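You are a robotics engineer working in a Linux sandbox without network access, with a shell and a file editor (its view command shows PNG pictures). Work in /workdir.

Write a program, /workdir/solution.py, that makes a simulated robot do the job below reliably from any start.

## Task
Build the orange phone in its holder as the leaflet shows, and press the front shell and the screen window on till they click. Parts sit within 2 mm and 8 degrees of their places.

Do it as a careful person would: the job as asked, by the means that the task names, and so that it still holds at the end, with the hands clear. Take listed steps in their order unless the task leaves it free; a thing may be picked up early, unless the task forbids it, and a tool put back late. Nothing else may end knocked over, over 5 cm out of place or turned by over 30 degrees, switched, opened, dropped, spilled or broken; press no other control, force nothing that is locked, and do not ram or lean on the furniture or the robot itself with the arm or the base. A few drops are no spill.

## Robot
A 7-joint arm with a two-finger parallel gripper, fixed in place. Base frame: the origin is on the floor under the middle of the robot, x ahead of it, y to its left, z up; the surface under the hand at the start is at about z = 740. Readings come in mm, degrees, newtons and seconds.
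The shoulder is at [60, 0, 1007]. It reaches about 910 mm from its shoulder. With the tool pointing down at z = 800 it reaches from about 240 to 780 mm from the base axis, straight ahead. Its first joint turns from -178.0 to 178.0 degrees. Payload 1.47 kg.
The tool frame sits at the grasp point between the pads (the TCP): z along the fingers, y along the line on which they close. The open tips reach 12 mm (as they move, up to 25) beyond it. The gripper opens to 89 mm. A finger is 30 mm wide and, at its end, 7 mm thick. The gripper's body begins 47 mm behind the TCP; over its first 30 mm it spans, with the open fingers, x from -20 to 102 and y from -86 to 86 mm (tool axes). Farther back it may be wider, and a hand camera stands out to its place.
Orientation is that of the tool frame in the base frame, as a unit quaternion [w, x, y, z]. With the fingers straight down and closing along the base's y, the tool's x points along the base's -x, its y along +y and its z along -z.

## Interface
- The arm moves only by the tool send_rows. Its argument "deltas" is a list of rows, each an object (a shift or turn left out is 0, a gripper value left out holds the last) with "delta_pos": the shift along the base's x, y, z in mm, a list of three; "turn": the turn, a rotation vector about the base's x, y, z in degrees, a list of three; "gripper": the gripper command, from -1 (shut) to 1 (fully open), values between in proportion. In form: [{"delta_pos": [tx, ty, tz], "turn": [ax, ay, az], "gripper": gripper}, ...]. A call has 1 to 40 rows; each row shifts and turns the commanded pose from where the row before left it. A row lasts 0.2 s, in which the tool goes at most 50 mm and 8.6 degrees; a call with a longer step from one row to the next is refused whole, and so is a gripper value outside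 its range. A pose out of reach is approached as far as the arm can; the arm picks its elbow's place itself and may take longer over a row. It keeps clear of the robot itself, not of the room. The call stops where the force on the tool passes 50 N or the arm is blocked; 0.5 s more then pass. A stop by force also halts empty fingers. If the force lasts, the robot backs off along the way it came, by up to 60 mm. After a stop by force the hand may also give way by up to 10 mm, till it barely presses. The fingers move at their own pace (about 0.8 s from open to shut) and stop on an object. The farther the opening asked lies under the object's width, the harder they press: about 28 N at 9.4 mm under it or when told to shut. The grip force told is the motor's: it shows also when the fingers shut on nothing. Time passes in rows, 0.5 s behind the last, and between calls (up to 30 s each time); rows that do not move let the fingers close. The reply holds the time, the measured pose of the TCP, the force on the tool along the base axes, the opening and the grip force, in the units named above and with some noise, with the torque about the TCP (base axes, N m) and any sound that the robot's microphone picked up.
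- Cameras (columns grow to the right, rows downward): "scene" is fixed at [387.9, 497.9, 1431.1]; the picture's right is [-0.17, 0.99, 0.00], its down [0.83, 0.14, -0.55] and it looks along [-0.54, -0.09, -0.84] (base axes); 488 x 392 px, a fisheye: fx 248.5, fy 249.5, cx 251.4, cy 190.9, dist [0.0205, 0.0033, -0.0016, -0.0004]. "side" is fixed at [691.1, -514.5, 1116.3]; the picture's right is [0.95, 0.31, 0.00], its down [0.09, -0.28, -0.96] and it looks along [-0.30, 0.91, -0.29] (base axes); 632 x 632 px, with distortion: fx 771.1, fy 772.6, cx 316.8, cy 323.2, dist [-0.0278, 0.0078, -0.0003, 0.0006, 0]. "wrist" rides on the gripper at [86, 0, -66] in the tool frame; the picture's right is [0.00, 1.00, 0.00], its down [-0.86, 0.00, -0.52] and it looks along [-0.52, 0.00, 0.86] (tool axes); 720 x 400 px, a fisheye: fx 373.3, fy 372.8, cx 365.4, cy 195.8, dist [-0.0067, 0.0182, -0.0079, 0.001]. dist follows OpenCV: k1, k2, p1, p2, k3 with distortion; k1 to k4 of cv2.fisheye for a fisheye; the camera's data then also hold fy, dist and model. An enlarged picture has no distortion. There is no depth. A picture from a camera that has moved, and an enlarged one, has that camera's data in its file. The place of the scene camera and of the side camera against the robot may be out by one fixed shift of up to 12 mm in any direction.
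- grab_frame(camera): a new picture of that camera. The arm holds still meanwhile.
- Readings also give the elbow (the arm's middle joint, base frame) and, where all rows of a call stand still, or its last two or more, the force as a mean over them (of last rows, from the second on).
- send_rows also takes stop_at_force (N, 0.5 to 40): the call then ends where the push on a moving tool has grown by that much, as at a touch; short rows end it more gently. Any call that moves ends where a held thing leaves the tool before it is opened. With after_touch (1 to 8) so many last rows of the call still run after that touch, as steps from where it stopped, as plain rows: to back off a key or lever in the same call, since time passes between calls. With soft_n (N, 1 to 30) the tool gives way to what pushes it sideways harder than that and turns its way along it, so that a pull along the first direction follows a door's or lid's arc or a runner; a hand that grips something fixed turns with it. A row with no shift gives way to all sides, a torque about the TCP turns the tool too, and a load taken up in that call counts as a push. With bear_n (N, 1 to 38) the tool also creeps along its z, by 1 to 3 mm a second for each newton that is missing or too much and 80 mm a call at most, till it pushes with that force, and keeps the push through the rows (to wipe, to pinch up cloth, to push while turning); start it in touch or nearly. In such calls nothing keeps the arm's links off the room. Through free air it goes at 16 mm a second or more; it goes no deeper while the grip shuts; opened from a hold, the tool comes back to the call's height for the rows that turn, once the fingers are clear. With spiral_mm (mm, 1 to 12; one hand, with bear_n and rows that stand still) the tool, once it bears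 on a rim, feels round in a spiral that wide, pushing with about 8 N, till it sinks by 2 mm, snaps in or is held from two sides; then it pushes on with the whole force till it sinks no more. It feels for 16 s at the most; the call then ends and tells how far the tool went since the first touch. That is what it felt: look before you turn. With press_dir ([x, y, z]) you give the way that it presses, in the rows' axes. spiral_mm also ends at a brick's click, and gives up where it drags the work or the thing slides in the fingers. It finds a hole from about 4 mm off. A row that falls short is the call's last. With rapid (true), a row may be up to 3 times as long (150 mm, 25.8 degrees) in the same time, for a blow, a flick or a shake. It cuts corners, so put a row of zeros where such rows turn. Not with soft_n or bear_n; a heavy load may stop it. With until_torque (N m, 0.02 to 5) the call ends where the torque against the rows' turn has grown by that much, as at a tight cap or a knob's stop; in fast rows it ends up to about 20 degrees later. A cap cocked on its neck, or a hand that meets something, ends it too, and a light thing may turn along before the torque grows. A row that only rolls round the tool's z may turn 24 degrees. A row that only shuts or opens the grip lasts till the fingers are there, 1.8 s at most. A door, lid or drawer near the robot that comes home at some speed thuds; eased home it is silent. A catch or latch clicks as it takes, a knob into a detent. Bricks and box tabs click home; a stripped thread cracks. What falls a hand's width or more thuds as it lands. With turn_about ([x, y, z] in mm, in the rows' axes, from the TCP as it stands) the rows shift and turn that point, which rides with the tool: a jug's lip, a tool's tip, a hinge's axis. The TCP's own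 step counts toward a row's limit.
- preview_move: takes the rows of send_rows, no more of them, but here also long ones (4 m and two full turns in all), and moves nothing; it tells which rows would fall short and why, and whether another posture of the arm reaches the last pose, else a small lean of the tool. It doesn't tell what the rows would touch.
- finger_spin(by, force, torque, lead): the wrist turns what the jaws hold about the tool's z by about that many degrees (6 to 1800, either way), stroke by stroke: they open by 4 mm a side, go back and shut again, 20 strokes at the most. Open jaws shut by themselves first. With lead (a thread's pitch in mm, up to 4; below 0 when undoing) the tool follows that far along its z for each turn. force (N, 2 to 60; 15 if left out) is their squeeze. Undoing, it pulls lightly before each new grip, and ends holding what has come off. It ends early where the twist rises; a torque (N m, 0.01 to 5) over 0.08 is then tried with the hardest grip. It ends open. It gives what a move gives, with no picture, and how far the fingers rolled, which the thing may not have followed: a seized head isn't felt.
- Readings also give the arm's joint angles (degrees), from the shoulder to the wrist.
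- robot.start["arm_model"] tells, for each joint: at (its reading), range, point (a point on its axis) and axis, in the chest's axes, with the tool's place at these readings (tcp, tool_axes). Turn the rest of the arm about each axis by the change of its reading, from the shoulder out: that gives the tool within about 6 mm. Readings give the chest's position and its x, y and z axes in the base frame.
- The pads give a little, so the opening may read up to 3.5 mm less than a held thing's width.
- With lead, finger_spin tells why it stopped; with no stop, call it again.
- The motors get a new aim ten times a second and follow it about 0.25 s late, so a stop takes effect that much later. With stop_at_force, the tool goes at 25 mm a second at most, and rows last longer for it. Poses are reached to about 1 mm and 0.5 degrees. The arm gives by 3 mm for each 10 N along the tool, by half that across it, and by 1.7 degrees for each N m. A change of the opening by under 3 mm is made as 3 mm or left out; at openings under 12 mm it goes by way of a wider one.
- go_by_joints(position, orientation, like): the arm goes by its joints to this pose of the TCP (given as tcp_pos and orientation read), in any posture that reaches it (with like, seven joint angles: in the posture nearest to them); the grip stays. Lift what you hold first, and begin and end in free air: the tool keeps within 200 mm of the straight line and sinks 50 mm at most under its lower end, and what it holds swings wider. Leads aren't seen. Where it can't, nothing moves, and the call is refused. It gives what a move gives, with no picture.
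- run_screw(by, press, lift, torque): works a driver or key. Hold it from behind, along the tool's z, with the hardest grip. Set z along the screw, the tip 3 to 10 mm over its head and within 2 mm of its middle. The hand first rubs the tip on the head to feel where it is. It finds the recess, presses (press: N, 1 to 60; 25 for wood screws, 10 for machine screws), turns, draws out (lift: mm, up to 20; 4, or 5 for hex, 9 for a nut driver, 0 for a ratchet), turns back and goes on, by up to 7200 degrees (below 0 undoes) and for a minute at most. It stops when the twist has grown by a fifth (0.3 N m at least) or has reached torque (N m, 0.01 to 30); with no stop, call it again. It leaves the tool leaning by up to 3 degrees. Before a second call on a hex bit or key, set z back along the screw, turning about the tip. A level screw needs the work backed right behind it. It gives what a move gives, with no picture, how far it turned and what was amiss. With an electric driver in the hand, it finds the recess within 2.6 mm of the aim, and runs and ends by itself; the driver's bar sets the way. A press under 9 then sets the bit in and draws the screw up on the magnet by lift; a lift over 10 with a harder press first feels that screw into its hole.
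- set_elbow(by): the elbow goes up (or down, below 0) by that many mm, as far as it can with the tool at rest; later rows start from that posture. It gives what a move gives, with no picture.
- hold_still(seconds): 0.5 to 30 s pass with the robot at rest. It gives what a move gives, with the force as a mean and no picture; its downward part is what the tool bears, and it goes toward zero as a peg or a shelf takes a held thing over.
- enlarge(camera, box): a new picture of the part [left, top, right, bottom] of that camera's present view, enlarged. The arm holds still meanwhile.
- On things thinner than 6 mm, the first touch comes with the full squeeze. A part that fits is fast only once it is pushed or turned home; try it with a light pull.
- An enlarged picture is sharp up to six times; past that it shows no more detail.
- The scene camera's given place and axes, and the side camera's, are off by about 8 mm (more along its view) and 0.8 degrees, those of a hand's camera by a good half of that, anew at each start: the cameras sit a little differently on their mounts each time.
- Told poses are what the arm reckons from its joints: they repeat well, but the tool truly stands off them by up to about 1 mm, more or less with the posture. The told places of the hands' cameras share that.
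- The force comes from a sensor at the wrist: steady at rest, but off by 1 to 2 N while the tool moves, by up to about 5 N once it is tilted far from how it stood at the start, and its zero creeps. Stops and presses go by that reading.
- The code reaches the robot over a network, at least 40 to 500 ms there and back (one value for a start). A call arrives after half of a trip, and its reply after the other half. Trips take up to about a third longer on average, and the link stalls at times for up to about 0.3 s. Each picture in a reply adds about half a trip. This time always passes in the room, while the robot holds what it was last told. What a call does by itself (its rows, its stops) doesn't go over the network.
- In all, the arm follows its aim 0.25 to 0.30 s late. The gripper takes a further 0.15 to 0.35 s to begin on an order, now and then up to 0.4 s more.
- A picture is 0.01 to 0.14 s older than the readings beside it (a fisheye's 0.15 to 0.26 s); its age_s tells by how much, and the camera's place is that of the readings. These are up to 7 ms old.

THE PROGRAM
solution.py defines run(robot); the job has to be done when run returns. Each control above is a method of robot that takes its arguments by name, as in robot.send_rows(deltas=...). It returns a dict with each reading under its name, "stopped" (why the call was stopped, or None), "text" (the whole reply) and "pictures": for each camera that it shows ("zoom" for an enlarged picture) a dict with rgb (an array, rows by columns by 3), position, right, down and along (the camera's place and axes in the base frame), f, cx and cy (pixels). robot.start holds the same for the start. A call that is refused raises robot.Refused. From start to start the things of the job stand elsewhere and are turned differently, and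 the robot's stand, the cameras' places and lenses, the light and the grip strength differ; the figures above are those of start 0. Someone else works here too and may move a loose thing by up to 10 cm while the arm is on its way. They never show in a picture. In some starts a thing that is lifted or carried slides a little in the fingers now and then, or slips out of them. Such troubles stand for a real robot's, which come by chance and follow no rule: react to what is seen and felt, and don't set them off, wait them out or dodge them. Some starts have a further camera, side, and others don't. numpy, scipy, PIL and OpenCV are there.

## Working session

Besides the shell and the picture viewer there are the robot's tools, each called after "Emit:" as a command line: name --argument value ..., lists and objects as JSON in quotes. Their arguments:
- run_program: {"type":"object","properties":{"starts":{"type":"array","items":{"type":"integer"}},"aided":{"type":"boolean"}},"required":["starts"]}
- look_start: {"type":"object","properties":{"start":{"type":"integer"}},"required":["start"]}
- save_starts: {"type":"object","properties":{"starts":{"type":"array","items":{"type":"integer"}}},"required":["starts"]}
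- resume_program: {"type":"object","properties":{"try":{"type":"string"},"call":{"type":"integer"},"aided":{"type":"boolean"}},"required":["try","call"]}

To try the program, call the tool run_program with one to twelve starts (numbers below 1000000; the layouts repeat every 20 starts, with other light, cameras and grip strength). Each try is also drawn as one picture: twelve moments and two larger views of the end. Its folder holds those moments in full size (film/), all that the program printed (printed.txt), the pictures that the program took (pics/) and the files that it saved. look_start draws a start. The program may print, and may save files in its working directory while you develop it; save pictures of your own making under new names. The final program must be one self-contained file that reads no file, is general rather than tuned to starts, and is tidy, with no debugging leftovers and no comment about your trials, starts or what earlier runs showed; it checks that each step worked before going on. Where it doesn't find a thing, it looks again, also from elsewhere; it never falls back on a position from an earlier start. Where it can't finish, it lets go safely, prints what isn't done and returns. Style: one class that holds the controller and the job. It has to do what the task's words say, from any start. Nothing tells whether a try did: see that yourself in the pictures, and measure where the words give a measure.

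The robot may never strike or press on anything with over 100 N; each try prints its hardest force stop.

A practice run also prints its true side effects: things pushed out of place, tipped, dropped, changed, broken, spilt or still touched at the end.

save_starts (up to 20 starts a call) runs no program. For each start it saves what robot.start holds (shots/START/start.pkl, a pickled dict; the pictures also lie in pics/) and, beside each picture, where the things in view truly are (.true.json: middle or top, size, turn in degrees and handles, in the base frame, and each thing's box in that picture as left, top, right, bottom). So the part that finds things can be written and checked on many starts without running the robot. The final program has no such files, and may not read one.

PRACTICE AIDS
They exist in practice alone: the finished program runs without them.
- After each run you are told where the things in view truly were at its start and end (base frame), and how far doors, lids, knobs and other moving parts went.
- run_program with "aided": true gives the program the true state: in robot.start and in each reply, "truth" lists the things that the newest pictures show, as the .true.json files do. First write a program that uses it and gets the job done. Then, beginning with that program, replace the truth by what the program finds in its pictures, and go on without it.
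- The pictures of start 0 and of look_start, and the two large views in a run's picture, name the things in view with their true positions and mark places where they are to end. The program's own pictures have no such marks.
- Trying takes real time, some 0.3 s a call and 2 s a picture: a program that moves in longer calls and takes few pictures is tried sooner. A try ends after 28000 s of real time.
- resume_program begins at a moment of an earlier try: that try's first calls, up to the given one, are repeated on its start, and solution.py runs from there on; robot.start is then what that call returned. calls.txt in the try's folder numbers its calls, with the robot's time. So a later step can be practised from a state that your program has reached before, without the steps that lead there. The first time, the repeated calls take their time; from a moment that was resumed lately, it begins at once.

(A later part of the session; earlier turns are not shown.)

View /workdir/v/a.png

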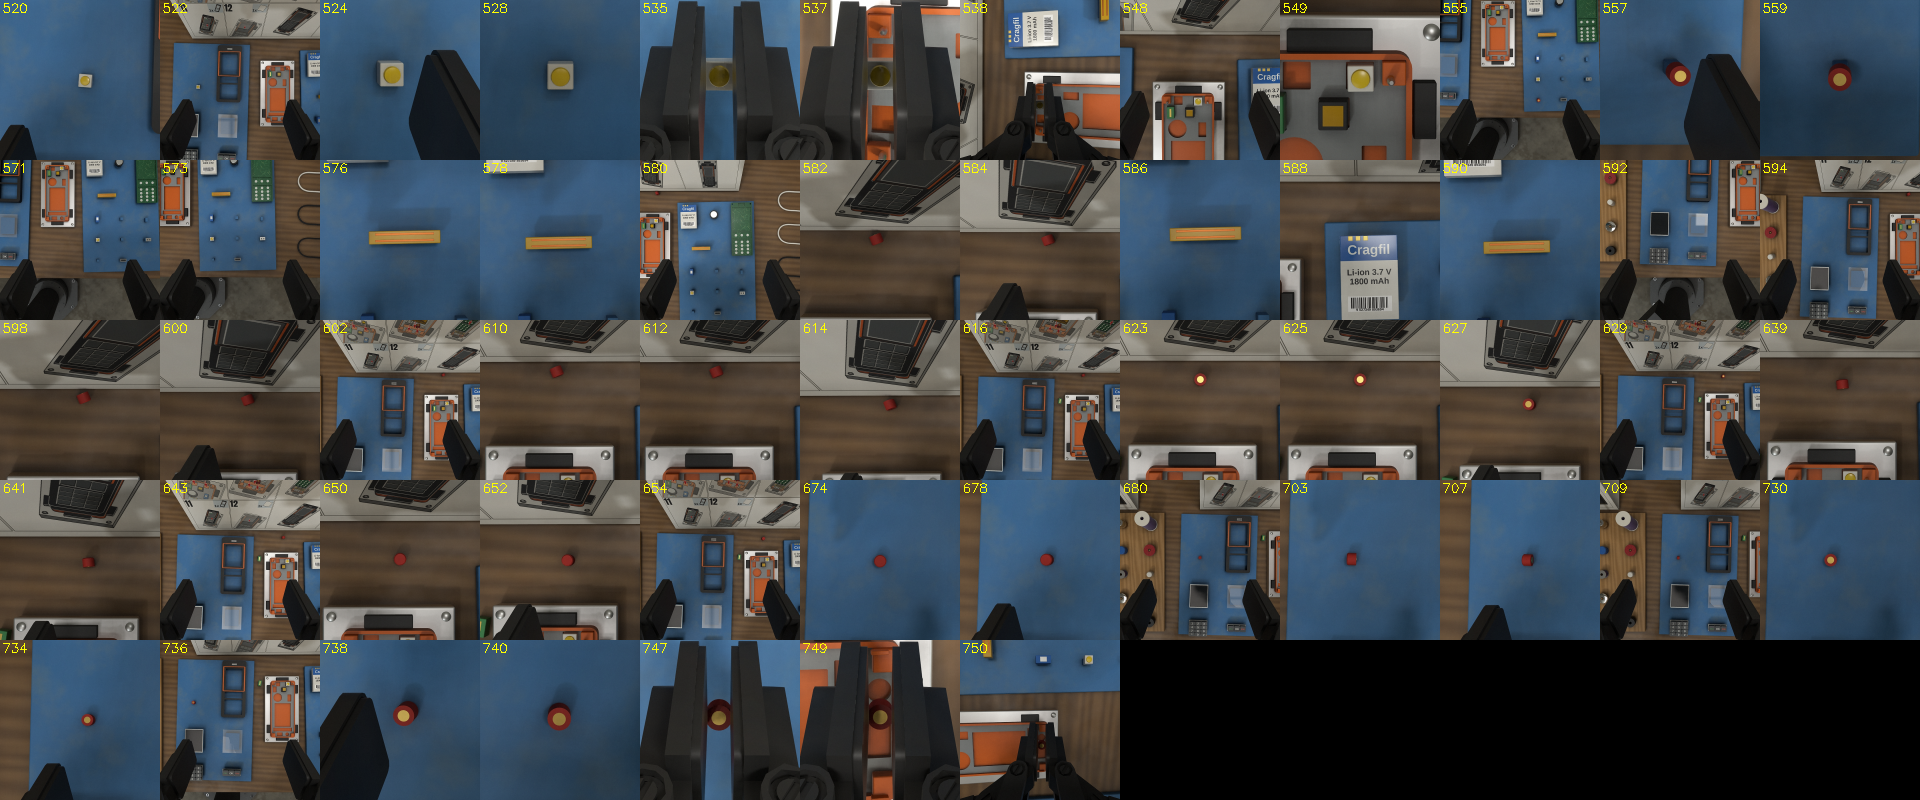

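```bash
cd /workdir/src; ls; cat mkf.sh; grep -n "cant" *.py | grep -v "^t_\|final_" | head -40; wc -l a_head.py b_core.py c_job.py
```

```text
a_head.024
a_head.025
a_head.027
a_head.028
a_head.030
a_head.032
a_head.036
a_head.042
a_head.py
b_core.024
b_core.025
b_core.027
b_core.028
b_core.030
b_core.032
b_core.036
b_core.042
b_core.py
c_job.024
c_job.025
c_job.027
c_job.028
c_job.030
c_job.032
c_job.036
c_job.042
c_job.py
e1.py
e10.py
e2.py
e3.py
e4.py
e5.py
e6.py
e7.py
e8.py
e9.py
ed.py
final_041.py
final_042.py
holders.pkl
mk.sh
mkf.sh
t_all.py
t_bench.py
t_body.py
t_drag.py
t_grip.py
t_grip2.py
t_groove.py
t_hand.py
t_hand2.py
t_holder.py
t_ik.py
t_kn.py
t_lay.py
t_lay2.py
t_look.py
t_near.py
t_plan.py
t_rel.py
t_sing.py
t_spot.py
t_sv.py
t_sw.py
t_sweep.py
truth.pkl
z_collect.py
z_dev.025
z_dev.028
z_dev.030
z_dev.032
z_dev.036
z_dev.py
z_near.py
z_obl.py
z_touch.py
#!/bin/bash
cd /workdir/src; { cat a_head.py b_core.py c_job.py; printf '\n\ndef run(robot):\n    PhoneBuilder(robot).build()\n'; } > ../solution.py; python -m py_compile ../solution.py; wc ../solution.py
c_job.py:453:                cant = upright * np.arcsin(pinch[2, 0])
c_job.py:454:                tips = tip_at((0, 0, low - width / 2 * abs(np.sin(cant))), 0, lean, width)
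c_job.py:455:                tool = pinch @ pose(turn=(0, np.degrees(cant), 0)) @ tips
c_job.py:459:                            + 3 * abs(end) + 5 * abs(cant) - 5 * (lean == ROLL_LEAN))
c_job.py:508:            tips = [middle @ pose((0, -near, 0), (cant, 0, 0)) @ tip_at((0, 5, 0), turn, 10, -2)
c_job.py:509:                    for near in (0, 1, 2) for cant in (27, 33, 40) for turn in ALONG] + tips
  670 a_head.py
  308 b_core.py
  678 c_job.py
 1656 total
```

```bash
cd /workdir/src; cat c_job.py | sed -n 1,340p
```

```text
    def candidates(self, name, views, turns):
        """Poses at which these overview pictures seem to show the part top up, as (score, pose), best first."""
        yaw, height = yaw_of(self.holder), MAT_TOP if name in UNPROPPED else POST_TOP
        spots = [(likeness - abs((yaw_of(guess) - yaw + 180) % 360 - 180) / 2000, guess, view)
                 for view in views for likeness, guess in spot(view, name, yaw + np.array(turns), height)
                 if self.may_be(name, guess)]
        scored = []
        for likeness, guess, view in sorted(spots, key=lambda item: -item[0])[:24]:
            where, found = fit(view, name, guess, freedom(name, 3, 0, 4), span=1.5, yaws=(-3, 0, 3))
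            scored.append((likeness + found / 2, where))
        scored.sort(key=lambda item: -item[0])
        return [(score, where) for i, (score, where) in enumerate(scored)
                if all(distance(where, better) > 8 for _, better in scored[:i])]

    def may_be(self, name, where):
        """Whether the part can lie here: in front of the leaflet, and not where its twin is."""
        twins = [self.place(other) if other in self.fitted else self.loose.get(other)
                 for other in STEPS if other != name and FACES[other] is FACES[name]]
        return ((inverse(self.holder) @ where)[1, 3] < LEAFLET_FOOT + 7
                and all(twin is None or distance(where, twin) > 5 for twin in twins))

    def take_stock(self):
        """Finds the parts on the mats, with a second round of pictures if need be. Returns whether the work can begin."""
        for places in (LOOKOUTS, SPARE_LOOKOUTS):
            self.overviews += self.survey(places)
            for name in [name for name in STEPS if name not in self.homes]:
                turns = (-5, 0, 5) if places is LOOKOUTS and name not in UNPROPPED else any_turn(name)
                for score, where in self.candidates(name, self.overviews, [0] if is_round(name) else turns)[:1]:
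                    if score > .8:
                        self.homes[name] = self.loose[name] = where
            if len(self.homes) == len(STEPS):
                break
        for name in filter(is_round, self.homes):
            self.homes[name] = self.loose[name] = self.squared(self.homes[name])
        return 'housing' in self.homes

    def squared(self, where):
        """A round part doesn't show how it is turned; this turns its pose the way that its neighbours lie."""
        near = sorted((home for name, home in self.homes.items() if not is_round(name)), key=lambda home: distance(home, where))
        turns = [yaw_of(inverse(where) @ home) for home in near[:7]]
        return where @ pose(turn=(0, 0, np.median(turns or [0])))

    def inspect(self, name):
        """Measures a part from two places, if it lies as expected. Returns its pose and the last picture, or None."""
        if name not in self.loose:
            return None
        where, eyes, points, top = self.loose[name], [], [], (0, 0, FACES[name][0]['height'])
        for aside, span in ((50, 8), (0, 4)):
            where = self.presented(name, where)
            grip = self.grip(name, where)
            if grip is None:
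                return None
            beside = sorted((where @ grip @ pose((0, side, 0)) for side in {aside, -aside}),
                            key=lambda tool: distance(tool, self.holder))
            tools = [shifted(tool, (0, 0, lift)) for tool in beside for lift in (20, 35, 50)]
            if not any(self.travel(tool, opening=89) for tool in tools if self.reaches(tool)):
                return None
            view = self.photo(self.corners(name, where), 14)
            if is_small(name):
                where, found = fit(view, name, where, freedom(name, 5, 0, 5), view['fingers'], span, (-8, -4, 0, 4, 8))
            else:
                where, found = fit_loosely(view, name, where, view['fingers'], span, (-8, -4, 0, 4, 8))
            if found < .4:
                return None
            eyes.append(view['camera'][:3, 3])
            points.append(apply(where, top))
        off = crossing(eyes, points) - points[-1]
        return (shifted(where, off / 2), view) if -5 < where[2, 3] + off[2] - self.loose[name][2, 3] < 4 else None

    def place(self, name):
        """Where the holder or a fitted part is."""
        return self.holder if name == 'holder' else self.seat(name) @ self.fitted[name]

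    def seat(self, name):
        base, place, _ = STEPS[name]
        return self.place(base) @ pose(place)

    def built(self, without):
        """The holder and what is in it, as solids."""
        return [(self.place(name), blocks_of(name)) for name in ['holder', *self.fitted] if name != without]

    def solids(self, view, without):
        """What may hide a thing in the holder from the camera."""
        return view['fingers'] + self.built(without)

    def see_base(self, name, where):
        """Measures the holder and what the part goes on, with the part at `where`. Returns the picture, or None."""
        view = self.photo(self.corners(name, self.seat(name)), 70)
        base, part = STEPS[name][0], [(where, blocks_of(name))]
        holder, found = fit(view, 'holder', self.holder, freedom('holder', 2, 1, 1), self.solids(view, 'holder') + part, 2.5)
        if found < .5:
            return None
        self.holder = holder
        if name not in PLAY:
            seen, found = fit(view, MARKS.get(base, base), self.place(base), freedom(base, 1, 0, .5),
                              self.solids(view, base) + part, 1)
            if found > (.7 if base in MARKS else .5):
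                self.note(base, seen)
        return view

    def note(self, name, where):
        """Records where a fitted part sits, within the play that it has."""
        offset, (shift, turn) = inverse(self.seat(name)) @ where, PLAY.get(name, (2, 8))
        self.fitted[name] = pose((*offset[:2, 3].clip(-shift, shift), 0), (0, 0, yaw_of(offset).clip(-turn, turn)))
        self.loose.pop(name, None)

    def see_held(self, name):
        """Measures how the part sits in the fingers."""
        view = self.photo(self.corners(name, self.tool() @ self.held))
        slack = freedom(name, 3, 0, 0 if is_small(name) else 3)
        where, found = fit(view, name, view['tool'] @ self.held, slack, view['fingers'], 4)
        if not is_small(name):
            slid, found_slid = fit(view, name, where, freedom(name, 5, 5, 5, 8), view['fingers'], 2)
            change = inverse(where) @ slid
            if found_slid > found + .12 and (abs(change[2, 3]) > 2.5 or abs(turn_of(change)).max() > 3):
                where, found = slid, found_slid
        held = inverse(view['tool']) @ where
        if found > .3 and abs(held[1, 3]) < 1.5:
            self.held = held

    # Fitting a part

    def grip(self, name, where):
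        """The tool's pose against the part, such that the arm reaches both the part and its seat."""
        yaws, leans, low, top, width = GRIPS[name]
        for yaw in yaws:
            for lean in leans:
                # The middle of the patch that the pads press on should lie at the middle of the part.
                slope = np.tan(np.radians(lean))
                back = .7 if is_round(name) else (top - low) * (1 / slope - slope) / 3 if lean else 0
                grip = tip_at(apply(pose(turn=(0, 0, yaw)), (0, -back, low)), yaw, lean, width)
                if all(self.reaches(place @ grip, width + 10) for place in (where, shifted(where, (0, 0, 20)), self.seat(name))):
                    return grip
        return None

    def presented(self, name, where):
        """A round part can be taken from any side; this turns its pose till the arm reaches it."""
        poses = (where @ pose(turn=(0, 0, turn)) for turn in TURNS if is_round(name))
        return next((turned for turned in poses if self.grip(name, turned) is not None), where)

    def holds(self):
        return self.held is not None and -2.5 < self.reply['opening'] - self.width < 1.5

    def clear_height(self):
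        """A height at which a part passes over everything on the mats and in the holder."""
        tops = [self.place(name)[2, 3] + max(block[5] for block in blocks_of(name)) for name in self.fitted]
        return max([POST_TOP + 9, *tops]) + 5

    def lift(self, height):
        self.move((shifted(self.aim, (0, 0, 3)), 1.5), (shifted(self.aim, (0, 0, max(5, height))), 6), settle=4)

    def pick(self, name, where, view):
        """Feels for the ground beside the part, which tells its height, then takes it. Returns whether it holds it."""
        grip, (_, _, low, _, width) = self.grip(name, where), GRIPS[name]
        if grip is None:
            return False
        self.move((shifted(where @ grip, (0, 0, 16)), 8), opening=max(width + 10, 18), settle=3)
        self.move((shifted(where @ grip, (0, 0, 9)), 4))
        touched, ground = self.touch(low + 22, fast=8), self.fingertip_height()
        gap = where[2, 3] - ground
        if touched and where[2, 2] > .999 and -2.5 < gap < 10:
            lower = gap - (POST_TOP - MAT_TOP) * (gap > 3.5)
            where, _ = fit(view, name, shifted(where, (0, 0, -lower)), freedom(name, 3, 0, 3), view['fingers'], 2)
        goal = where @ grip
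        blocked = ground + .3 - where[2, 3] - low
        if touched and blocked > 1.5 + 2 * (low < 0):
            return False
        self.land(shifted(goal, (0, 0, max(0, blocked) * touched)))
        self.move(opening=max(0, width - 10))
        # The closing fingers centre the part and square it up.
        off = inverse(self.tool()) @ goal
        self.held, self.width = pose(off[:3, 3] * (1, 0, 1), turn_of(off) * (0, 1, 0)) @ inverse(grip), width
        if self.holds():
            self.lift(self.clear_height() - where[2, 3])
        return self.holds()

    def insert(self, name):
        """Carries the part to its seat and sets it down till it goes in. Returns whether it got there."""
        _, place, entry = STEPS[name]
        depth, tip = entry - place[2], TIPPED.get(name, 0)
        dip = SIZES[name][1] / 2 * np.sin(np.radians(abs(tip)))
        down = depth - .8 if depth < 3.2 else 2.5 if name in CLICKING else 1.2

        def above(height, offset=(0, 0)):
            return self.seat(name) @ pose((*offset, height + dip), (tip, 0, 0)) @ inverse(self.held)

        def miss():
            return (inverse(self.seat(name)) @ self.tool() @ self.held)[:3, 3] - (0, 0, dip)

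        del self.loose[name]
        self.see_held(name)
        over = above(self.clear_height() - self.seat(name)[2, 3])
        if not self.holds() or not self.carry(over) or not self.holds():
            return False
        self.see_held(name)
        self.see_base(name, self.tool() @ self.held)
        self.move((above(depth + 4), 4), settle=1)
        levels = []
        for attempt in range(12):
            offset = .12 * max(0, attempt - 2) ** .8 * np.array([np.cos(2.4 * attempt), np.sin(2.4 * attempt)])
            for again in range(5):
                self.move((above(depth + 3, offset), 3), (above(depth + 1.5, offset), .5), settle=1)
                if not self.holds():
                    return False
                if abs(miss()[:2] - offset).max() < .3 + .05 * again:
                    break
            self.touch(1.5 + (1.5 if is_small(name) or name == 'cell' else depth + 1.5))
            if (not is_small(name) or name == 'call keys') and name != 'window' and miss()[2] > down - .5:
                self.rub(np.zeros(3), 1.8)
            levels.append(miss()[2])
            sunk, aside = depth - levels[-1], abs(miss()[:2]).max()
            if name == 'window':
                done = aside < .25 + .02 * attempt
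            elif name in PLAY:
                done = levels[-1] < down and aside < .55 + .1 * attempt or attempt > 2 and aside < .3
            else:
                done = (sunk > .8 or sunk > .25 and aside < .45 or max(levels) - levels[-1] > 1.2 and aside < .6
                        or attempt > (4 if is_small(name) else 1) and aside < .25)
            if done or attempt == 11:
                break
            self.move((shifted(self.aim, (0, 0, max(3, sunk + 2))), 1.5), settle=3)
            if not self.holds():
                break
            self.see_held(name)
            self.see_base(name, self.tool() @ self.held)
        for _ in range(4 * (name in WIDE)):
            sunk = self.place('housing')[2, 3] + 6.3 - self.fingertip_height()
            if sunk < 0:
                break
            self.move((shifted(self.aim, (0, 0, self.tool()[2, 3] - self.aim[2, 3] + sunk + .3)), .7), settle=2)
        return True

    def set_down(self):
        """Lowers what the hand holds till two touches agree that it rests on something."""
        for _ in range(4):
            height = self.fingertip_height() - TABLE
            self.touch(height + 6, fast=max(0, height - 22))
            if self.fingertip_height() - TABLE > height - 1.5:
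                break

    def release(self, room=4):
        """Opens the fingers a little if they hold something, and rises."""
        if self.holds():
            sprung = self.tool()[2, 3] - self.aim[2, 3]
            if sprung > .8:
                self.move((shifted(self.aim, (0, 0, sprung - .4)), 1))
        if self.held is not None and self.reply['opening'] > 1:
            self.move(opening=max(self.reply['opening'] + 1.5 + room, 13))
        self.held = None
        self.move((shifted(self.aim, (0, 0, 4)), 2), (shifted(self.aim, (0, 0, 18)), 7))

    def press(self):
        """Pushes down harder and harder, giving way sideways, till just past the click or to a limit of force."""
        zero = self.force() * (1, 1, 0)
        for _ in range(18):
            push, last = self.force() - zero, self.clicked
            spare = (30 if last else 42) - np.linalg.norm(self.force())
            step = (*np.clip(.3 * push[:2], -1.5, 1.5), -min(2.5, spare / 4))
            if spare < 2 or not self.move((shifted(self.aim, step), .6)) or last:
                break

    def feel(self, tip, point):
        """Comes down on a point from just above it. Returns how far above it the fingertips met something."""
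        self.move((tip, 3), settle=1)
        return self.fingertip_height() - point[2] if self.touch(self.fingertip_height() - point[2] + 4) else -np.inf

    def rub(self, toward, push=1.):
        """With a fingertip on a part, drags it by a shift and then round in a small circle, so that it drops in."""
        start = shifted(self.aim, (0, 0, -push))
        angles = np.linspace(0, 3 * np.pi, 13)
        ring = [toward + .8 * np.array([np.cos(angle), np.sin(angle), 0]) for angle in angles]
        self.move(*[(shifted(start, shift), .7) for shift in (0 * toward, toward, *ring, toward)])

    def see_seated(self, view, name):
        """Fits a part at its seat. Returns its pose and the share of its outline that was found."""
        return fit(view, MARKS.get(name, name), self.seat(name), freedom(name, 3, 0, 5), self.solids(view, name), 3, (-4, 0, 4))

    def check(self, name):
        """Looks at the part in its seat and feels whether it is down; rubs it in or presses it home as needed."""
        point, flat = FEEL_AT.get(name, (0, 0, SIZES[name][2])), name in FELT_FLAT
        looks = [tip_at(point, 0, lean, -2) for lean in (30, 25, 20, 10, 0)]
        look = next((tip for tip in looks if self.reaches(self.seat(name) @ tip)), looks[-1])
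        tip = looks[-1] if flat else look
        for attempt in range(6 if name in CLICKING else 4):
            self.travel(shifted(self.seat(name) @ look, (0, 0, 14)), opening=89)
            view = self.see_base(name, self.seat(name))
            if view is None:
                return False
            if is_small(name):
                view = self.photo(self.corners(name, self.seat(name)), 14)
            where, found = self.see_seated(view, name)
            if found < .4:
                if name not in CLICKING:
                    return False
                where = self.seat(name)
            self.loose[name], aside = where, abs(inverse(self.seat(name)) @ where)[:2, 3].max()
            self.move((shifted(self.seat(name) @ tip, (0, 0, 12)), 4), opening=0, settle=5)
            over = shifted(self.seat(name) @ tip, (0, 0, 7 if name in ('board', 'shell') else 4))
            top = apply(self.seat(name), point) + (0, 0, self.felt_bias * flat)
            proud = self.feel(over, top)
            there = proud > -1.6
            if name in CLICKING and there and proud < 2.4 and not self.clicked:
                self.press()
                proud = self.feel(over, top)
            if name in CLICKING:
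                sits = there and (self.clicked and proud < 1.8 or attempt > 2 and proud < .5 and aside < 1)
            else:
                sits = there and proud < (.85 if flat else .75) and aside < 1.3
            if sits:
                self.note(name, where)
                if name in CLICKING and not self.clicked:
                    print(f'The {name} is down, but no click was heard.')
                # The parts that are felt with the fingers upright serve as each other's gauge.
                self.felt_bias += proud * (flat and name not in CLICKING)
            elif there:
                self.rub(self.seat(name)[:3, 3] - where[:3, 3])
            self.move((shifted(self.tool(), (0, 0, 16)), 4))
            if sits or not there:
                return sits
        return False

    # Getting a stray part back

    def note_way(self, start, end):
        """Takes a picture of the stretch that a part is about to be carried over, to find it by if it falls."""
        self.before = self.survey([apply(inverse(self.holder), (start[:3, 3] + end[:3, 3]) / 2)[:2]])

    def relief(self, name, points):
        """The height of whatever, apart from the part itself, stands under these points."""
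        heights = np.full(len(points), TABLE)
        levels = [np.c_[points[:, :2], np.full(len(points), level)] for level in (TABLE, MAT_TOP)]
        for view in self.overviews + self.before:
            pixels = project(view, levels)
            heights[(in_picture(view, pixels, 0) & is_mat(sample(view['image'], pixels))).all(0)] = MAT_TOP
        solids = self.built(name) + [(where, blocks_of(other)) for other, where in self.loose.items() if other != name]
        for other, home in self.homes.items():
            width, length, _ = SIZES[other]
            solids.append((home, [(0, 0, width + 8, length + 8, 0, MAT_TOP - home[2, 3]), (0, 0, .8 * width, .8 * length, 0, 0)]))
        for where, blocks in solids:
```

```bash
cd /workdir/src; cat c_job.py | sed -n 340,680p
```

```text
        for where, blocks in solids:
            local = apply(inverse(where), points)[:, :2]
            for x, y, width, length, _, top in blocks:
                under = (abs(local - (x, y)) < (width / 2 + .3, length / 2 + .3)).all(1)
                heights[under] = np.maximum(heights[under], where[2, 3] + top)
        return heights

    def resting(self, name, where, eye):
        """Slides a pose along the line of sight from an eye to where the part would rest on what is there."""
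        top = apply(where, (0, 0, SIZES[name][2]))
        for height in np.arange(HOLDER_TOP + 22, TABLE - 1, -1):
            point = ground_point(eye, top - eye, height + SIZES[name][2])
            if height <= self.relief(name, point[None])[0]:
                break
        return shifted(where, point - top)

    def examine(self, name, guess, span):
        """Looks at a stray part from above and from beside that. Returns a score, its look and its pose, or None."""
        if not self.may_be(name, guess) or not self.look_down(guess[:3, 3], 170 if is_small(name) else 200):
            return None
        view = self.photo(self.corners(name, guess), 45)
        score, look, where = recognise(view, name, guess, view['fingers'], span)
        if score < .45 or not self.may_be(name, where):
            return None
        top, found = (0, 0, FACES[look][0]['height']), 0
        eyes, points = [view['camera'][:3, 3]], [apply(where, top)]
        tools = [shifted(self.aim, side * self.aim[:3, 1]) for side in (45, -45)]
        if any(self.travel(tool) for tool in tools if self.reaches(tool)):
            view = self.photo(self.corners(name, where), 45)
            other, found = fit(view, look, where, freedom(look, 5, 0, 2), view['fingers'], 3)
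            if found > .5:
                where = shifted(where, crossing([*eyes, view['camera'][:3, 3]], [*points, apply(other, top)]) - points[0])
            if not is_small(name) and score < .85:
                # Glare may have hidden an edge in the first picture.
                second = recognise(view, name, guess, view['fingers'], span)
                if second[0] > score + .1:
                    score, look, where = second
        if not is_small(name) and score < .56:
            return None
        on_post = any(distance(where, home) < 4 for home in self.homes.values())
        if on_post and look[1] != 'top' and (min(score, found) < .6 or apply(where, top)[2] < POST_TOP + 1.5):
            return None
        under = underside(look, where)
        if name == 'window' and (under[:, 2] < self.relief(name, under) - 3).mean() > .2:
            return None
        gap = where[2, 3] - self.relief(name, where[None, :3, 3])[0]
        if (abs(gap) < 9 if is_small(name) else -4.5 < gap < 2.5) and where[2, 2] > .996:
            where = pose(where[:3, 3] - (0, 0, gap), (0, 0, yaw_of(where)))
        return score, look, where

    def taken(self, name, where):
        """Whether another part is known to lie at this place."""
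        others = {**self.loose, **{other: self.place(other) for other in self.fitted if other not in PLAY}}
        return any((2 * abs(inverse(place) @ where)[:2, 3] < SIZES[other][:2]).all()
                   for other, place in others.items() if other != name)

    def leads(self, name):
        """Guesses at where a stray part is, each with its uncertainty: from its last place, then from new pictures."""
        if name in self.loose:
            yield from [(self.loose[name], span) for span in ((8, 18) if is_small(name) else (8,))]
        home = self.homes.get(name, self.holder)
        for before in self.before + sorted(self.overviews, key=lambda view: distance(view['camera'], home)):
            if not self.travel(before['tool'], opening=89):
                continue
            view = self.wide_photo()
            eye, height = view['camera'][:3, 3], SIZES[name][2]
            known = [self.corners(other, place) for other in view['fitted'] - before['fitted']
                     for place in (self.homes.get(other, self.place(other)), self.place(other))]
            changes = [pose(point - (0, 0, height), (0, 0, yaw_of(self.holder))) for point in arrivals(before, view, name, known)]
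            for guess in [guess for guess in changes if self.may_be(name, guess)][:4 if is_small(name) else 2]:
                yield self.resting(name, guess, eye), 3.5
            for score, guess in self.candidates(name, [view], any_turn(name))[:2]:
                if score > .8 and not self.taken(name, guess) or score > .6 and not is_small(name):
                    yield self.resting(name, guess, eye), 3.5

    def bench(self, name):
        """Where a stray part is laid down: a large one where it lay at first, a small one where the housing lay."""
        if is_small(name):
            return self.homes['housing'] @ pose((0, -35, 0))
        return self.homes.get(name, self.homes['housing'])

    def on_bench(self, name, where):
        return distance(where, self.bench(name)) < 25

    def map_round(self, name, where):
        """Charts the relief round a stray part."""
        ticks = np.arange(0, 440, CHART_GRAIN)
        corner = where[:2, 3] - 220
        self.chart = corner, np.array([self.relief(name, np.add([(x, y, 0) for y in ticks], (*corner, 0))) for x in ticks])

    def charted(self, points):
        corner, heights = self.chart
        return heights[tuple(np.rint((points[:, :2] - corner) / CHART_GRAIN).astype(int).clip(0, len(heights) - 1).T)]

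    def fingers_clear(self, tool, *openings):
        """How far the fingers would have to rise from this pose to be clear of what stands round a stray part."""
        fingers = apply(tool, np.concatenate([finger_points(opening) for opening in openings]))
        return max(0, (self.charted(fingers) + .3 - fingers[:, 2]).max())

    def free_grips(self, look, where, bite, rolls=False):
        """Ways to take a stray part by at least `bite` mm, as (tool pose against it, width, roll), best first."""
        across, along, top = SIZES[look]
        top = GRIPS[look[0]][3] if look[1] == 'top' else top
        low, options = min(.5, top - 3.5), []
        # The hand may stand more upright than a tilted part; it then bites by the part's lower edge.
        ways = product((20, 32, 45, 10), range(0, 360, 15), (0,) if is_small(look) else (0, -.36, .36),
                       (0,) if where[2, 2] > .995 else (0, .5, .8))
        for lean, yaw, end, upright in [(ROLL_LEAN, 0, 0, 0), *ways] if rolls else ways:
            sine, cosine = abs(np.sin(np.radians(yaw))), abs(np.cos(np.radians(yaw)))
            width = across if is_round(look) else across * cosine + along * sine
            slant = width - (across if is_round(look) or cosine > sine else along)
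            if width < 70 and slant < 8:
                pinch = where @ pose(turn=(0, 0, yaw)) @ pose((0, end * (along if cosine > sine else across), 0))
                cant = upright * np.arcsin(pinch[2, 0])
                tips = tip_at((0, 0, low - width / 2 * abs(np.sin(cant))), 0, lean, width)
                tool = pinch @ pose(turn=(0, np.degrees(cant), 0)) @ tips
                rise = self.fingers_clear(tool, width + 1, width + 8)
                if top - low - rise > bite:
                    cost = (2 * max(0, low + rise + FIRM_BITE - top) + .3 * max(1.5, rise) + min(abs(slant), 2)
                            + 3 * abs(end) + 5 * abs(cant) - 5 * (lean == ROLL_LEAN))
                    options.append((round(cost, 1), shifted(tool, (0, 0, rise)), width, lean))
        for _, tool, width, lean in sorted(options, key=lambda option: option[0]):
            if self.reaches(tool, width + 8) and self.reaches(shifted(tool, (0, 0, 30)), width + 8):
                past_tipping = np.clip(1.2 * np.degrees(np.arctan2(along, top)), 65, 88)
                yield inverse(where) @ tool, width, past_tipping * (lean == ROLL_LEAN)

    def settled(self, look, where):
        """The pose in which a part comes to rest from this one, and how much of it has run into something."""
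        under = underside(look, where)
        ground = self.charted(under)
        bumps = ground > under[:, 2] + 1.8
        plane = np.c_[np.ones(len(under)), under[:, :2] - where[:2, 3]]
        height, *slope = linprog((1, 0, 0), -plane, -np.where(bumps, TABLE, ground), bounds=[(0, None), (-.6, .6), (-.6, .6)]).x
        tilt = np.degrees(np.arctan((slope[1], -slope[0], 0))) * (not is_small(look))
        return pose((*where[:2, 3], height), tilt) @ pose(turn=(0, 0, yaw_of(where))), bumps.sum()

    def slides(self, look, where):
        """Ways along the ground to where a stray part can be taken, each a list of poses, best first."""
        corners = self.corners(look, inverse(self.holder) @ where)
        forward = corners[:, 1].max() + SIZES['holder'][1] / 2 + 5
        if not is_small(look) and corners[:, 2].min() < TABLE + 3 - HOLDER_TOP and forward > 3:
            # Wedged between the holder and a mat, a large part has to go to the open table in front.
            yield [shifted(where, self.holder[:3, :2] @ shift)
                   for shift in ((0, 0), (0, -forward), (-corners[:, 0].mean() / 2, -forward))]
        start, leaning = self.settled(look, where if is_small(look) else shifted(where, (0, 0, 1.5)))
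        rear = max(LEAFLET_FOOT - max(SIZES[look]) / 2 - 5, (inverse(self.holder) @ start)[1, 3] + 1)
        ways, seen = [((0, 0), [start])], {(0, 0)}
        for cell, way in islice(ways, 700):
            if len(way) > 2 and all(any(self.free_grips(look, place, FIRM_BITE)) for place in way[:-3:-1]):
                yield way
                continue
            for step in ((0, -1), (1, 0), (-1, 0), (0, 1)):
                beside = tuple(np.add(cell, step))
                if beside not in seen:
                    place, bumps = self.settled(look, shifted(way[-1], 4 * self.holder[:3, :2] @ step))
                    drop = (start if is_small(look) else way[-1])[2, 3] - place[2, 3]
                    if (bumps <= leaning and drop < 2.5 and place[2, 3] < start[2, 3] + 3
                            and MATS_FRONT < (inverse(self.holder) @ place)[1, 3] < rear):
                        seen.add(beside)
                        ways.append((beside, [*way, place]))

    def drag(self, look, where, skip):
        """Slides a stray part under a fingertip to where it can be taken. Returns whether it found a way to."""
        top = (0, 0, SIZES[look][2])
        middle = pose(apply(where, top), (0, 0, yaw_of(self.holder)))
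        tips = [middle @ tip_at((0, 0, 0), turn, lean, -2) for lean in (30, 45, 58, 15) for turn in TURNS]
        if (inverse(self.holder) @ middle)[1, 3] > LEAFLET_FOOT - 17:
            # At the leaflet's foot there is room only for the fingers' thin side, with the hand tilted toward the robot.
            tips = [middle @ pose((0, -near, 0), (cant, 0, 0)) @ tip_at((0, 5, 0), turn, 10, -2)
                    for near in (0, 1, 2) for cant in (27, 33, 40) for turn in ALONG] + tips
        ways = list(islice(self.slides(look, where), 3))
        for way in ways[skip:] + ways[:skip]:
            shifts = [apply(place, top) - apply(way[0], top) for place in way]
            for tip in tips:
                tools = [shifted(tip, shift) for shift in shifts]
                if (not any(self.fingers_clear(tool, -2) for tool in tools)
                        and all(self.reaches(tool, 0) for tool in (tip, tools[-1]))
                        and self.travel(shifted(tip, (0, 0, 9)), opening=0)):
                    if self.touch(14, fast=4):
                        start = self.aim
                        self.move(*[(shifted(start, shift), 2.1) for shift in shifts], settle=2,
                                  bear_n=4, press_dir=[0, 0, -1], stop_at_force=20)
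                        self.aim, self.loose[look[0]] = self.tool(), way[-1]
                    self.release()
                    return True
        return False

    def handy(self, look, where):
        """Whether a part that lies about like this can be taken to its seat or, if it isn't top up, rolled over."""
        places = [where @ pose(turn=(0, 0, yaw)) for yaw in (-12, 12)]
        if look[1] == 'top':
            return all(self.grip(look[0], place) is not None for place in places)
        return all(self.reaches(place @ tip_at((0, 0, height), 0, ROLL_LEAN, 20), 28) for place in places for height in (0, 30))

    def laying(self, look, grip, roll, any_way):
        """The tool's pose for laying a stray part on the bench so that it is handy, or else in `any_way`, or None."""
        tools = []
        for turn in TURNS:
            where = self.bench(look[0]) @ pose(turn=(0, 0, turn))
            tool = where @ pose((0, 0, 3), (-roll, 0, 0)) @ grip
            if self.reaches(tool) and self.reaches(shifted(tool, (0, 0, 30))):
                if self.handy(look, where):
                    return tool
                tools.append(tool)
        # With its elbow about half bent, the arm has the most room.
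        return min(tools, key=lambda tool: abs(self.posture(tool)[3] - 115)) if tools and any_way else None

    def rescue(self, look, where, skip):
        """Takes a stray part to the bench, or rolls it over if it lies there already. Returns whether it found a way to.

        `skip` counts the tries that didn't get it away; sliding and gripping then take turns, each time in another way.
        """
        name, top = look[0], SIZES[look][2]
        self.loose[name] = where
        self.shaken |= distance(where, self.holder) < 100
        self.note_way(where, self.bench(name))
        self.map_round(name, where)
        rolls = look[1] != 'top' and self.on_bench(name, where)
        if rolls and is_round(look):
            places = (where @ pose(turn=(0, 0, turn)) for turn in TURNS)
            where = next((place for place in places if self.handy(look, place)), where)
        any_way = rolls or not self.on_bench(name, where)
        options = list(islice(((grip, width, goal) for grip, width, roll in islice(self.free_grips(look, where, .5, rolls), 20)
                               for goal in [self.laying(look, grip, roll, any_way)] if goal is not None), 5))
        drags = skip % 2 == 0 if skip else not any(self.free_grips(look, where, FIRM_BITE))
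        if (drags or not options) and self.drag(look, where, skip // 2):
            return True
        for grip, width, goal in (options[skip // 2:] + options[:skip // 2])[:3]:
            approach = [shifted(where @ grip, (0, 0, height)) for height in (45, top + 8)]
            if not all(self.travel(tool, opening=max(width + 7, 14)) for tool in approach):
                continue
            self.touch(top + 10.5, fast=5)
            if self.fingertip_height() > self.corners(look, where)[:, 2].max() - .5:
                continue
            # The fingers grow a little longer as they close.
            lowest = self.tool()[2, 3] + .4 + max(0, finger_reach(width) - finger_reach(width + 7))
            self.land(shifted(where @ grip, (0, 0, lowest - (where @ grip)[2, 3])))
            self.move(opening=max(0, width - 14))
            self.held, self.width = inverse(self.tool()) @ where, self.reply['opening'] + 1
            if max(1.5, width - 7) < self.reply['opening'] < width + 4:
                self.lift(self.clear_height() + 15 - where[2, 3])
                self.carry(shifted(goal, (0, 0, self.clear_height() + 12 - self.bench(name)[2, 3])))
                del self.loose[name]
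                if self.holds():
                    self.set_down()
                    laid = self.tool() @ self.held
                    self.loose[name] = pose((*laid[:2, 3], self.bench(name)[2, 3]), (0, 0, yaw_of(laid)))
            self.release()
            break
        return bool(options)

    def sightings(self, name):
        """Sights of a stray part as (look, pose). Doubtful ones wait till all leads have been followed."""
        doubtful = []
        for score, look, where in filter(None, (self.examine(name, guess, span) for guess, span in self.leads(name))):
            if score > .68:
                yield look, where
            elif not self.taken(name, where):
                doubtful.append((score, look, where))
        yield from (sight[1:] for sight in sorted(doubtful, key=lambda sight: -sight[0]))

    def recover(self, name):
        """Finds a part that isn't where it should be, and seats it or lays it out afresh. Returns whether it did."""
        checked, moves, stuck, last, sightings = False, 0, 0, None, self.sightings(name)
        for _ in range(10):
            sight = next(sightings, None)
            if sight is None:
                return False
            look, where = sight
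            if look[1] == 'top':
                offset = inverse(self.seat(name)) @ where
                if not checked and abs(offset[:3, 3]).max() < 3.5 and abs(yaw_of(offset)) < 12:
                    checked, sightings = True, self.sightings(name)
                    if self.check(name):
                        return True
                    continue
                where = self.presented(name, where)
                if moves and self.on_bench(name, where) and self.grip(name, where) is not None:
                    self.loose[name] = pose((*where[:2, 3], self.bench(name)[2, 3]), (0, 0, yaw_of(where)))
                    return True
            near = 2 if self.on_bench(name, where) else 25
            stuck = stuck + 1 if last is not None and last[0] == look and distance(where, last[1]) < near else 0
            if stuck < 6 and self.rescue(look, where, stuck):
                moves, last, sightings = moves + 1, sight, self.sightings(name)
        return False

    # The job

    def review(self, cover):
        """Looks over the parts that are about to be covered, and feels them after a mishap. Returns whether all sit."""
        if cover not in COVERED or not self.look_down(self.holder[:3, 3], 200):
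            return True
        view = self.photo(self.corners('housing', self.place('housing')))
        for name in [name for name in self.fitted if STEPS[name][0] == COVERED[cover] and name not in PLAY]:
            where, found = self.see_seated(view, name)
            if (self.shaken or found < .4 or distance(where, self.seat(name)) > 1.6) and not self.check(name):
                del self.fitted[name]
                self.recover(name)
                return False
        self.shaken = False
        return True

    def assemble(self, name):
        """One try at bringing a part to its seat. Returns whether the part is seated or at hand for another try."""
        self.clicked = False
        self.note_way(self.loose.get(name, self.holder), self.seat(name))
        sight, trouble = self.inspect(name), 'is not where it lay'
        if sight is not None:
            arrived = self.pick(name, *sight) and self.insert(name)
            if self.holds() and not arrived:
                self.set_down()
            self.release(2 if name in WIDE else 4)
            if arrived and self.check(name):
                return True
            trouble = 'does not sit right' if arrived else 'did not reach its seat'
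        print(f'The {name} {trouble}; looking for it.')
        return self.recover(name) or self.recover(name)

    def build(self):
        """Does the job and says what is left undone."""
        try:
            if self.find_holder() and (self.calibrate() or self.calibrate()) and self.take_stock():
                self.finish()
        except self.robot.Refused as refusal:
            print('The robot refused a call:', refusal)
        if self.holds():
            self.set_down()
            self.release()
        self.move((shifted(self.aim, (0, 0, 90)), 15), settle=3)
        if len(self.fitted) < len(STEPS):
            print('Not fitted:', ', '.join(name for name in STEPS if name not in self.fitted))

    def finish(self):
        tries = dict.fromkeys(STEPS, 0)
        while len(self.fitted) < len(STEPS):
            name = next(name for name in STEPS if name not in self.fitted)
            tries[name] += 1
            if tries[name] > ATTEMPTS or self.review(name) and not self.assemble(name):
                break
```

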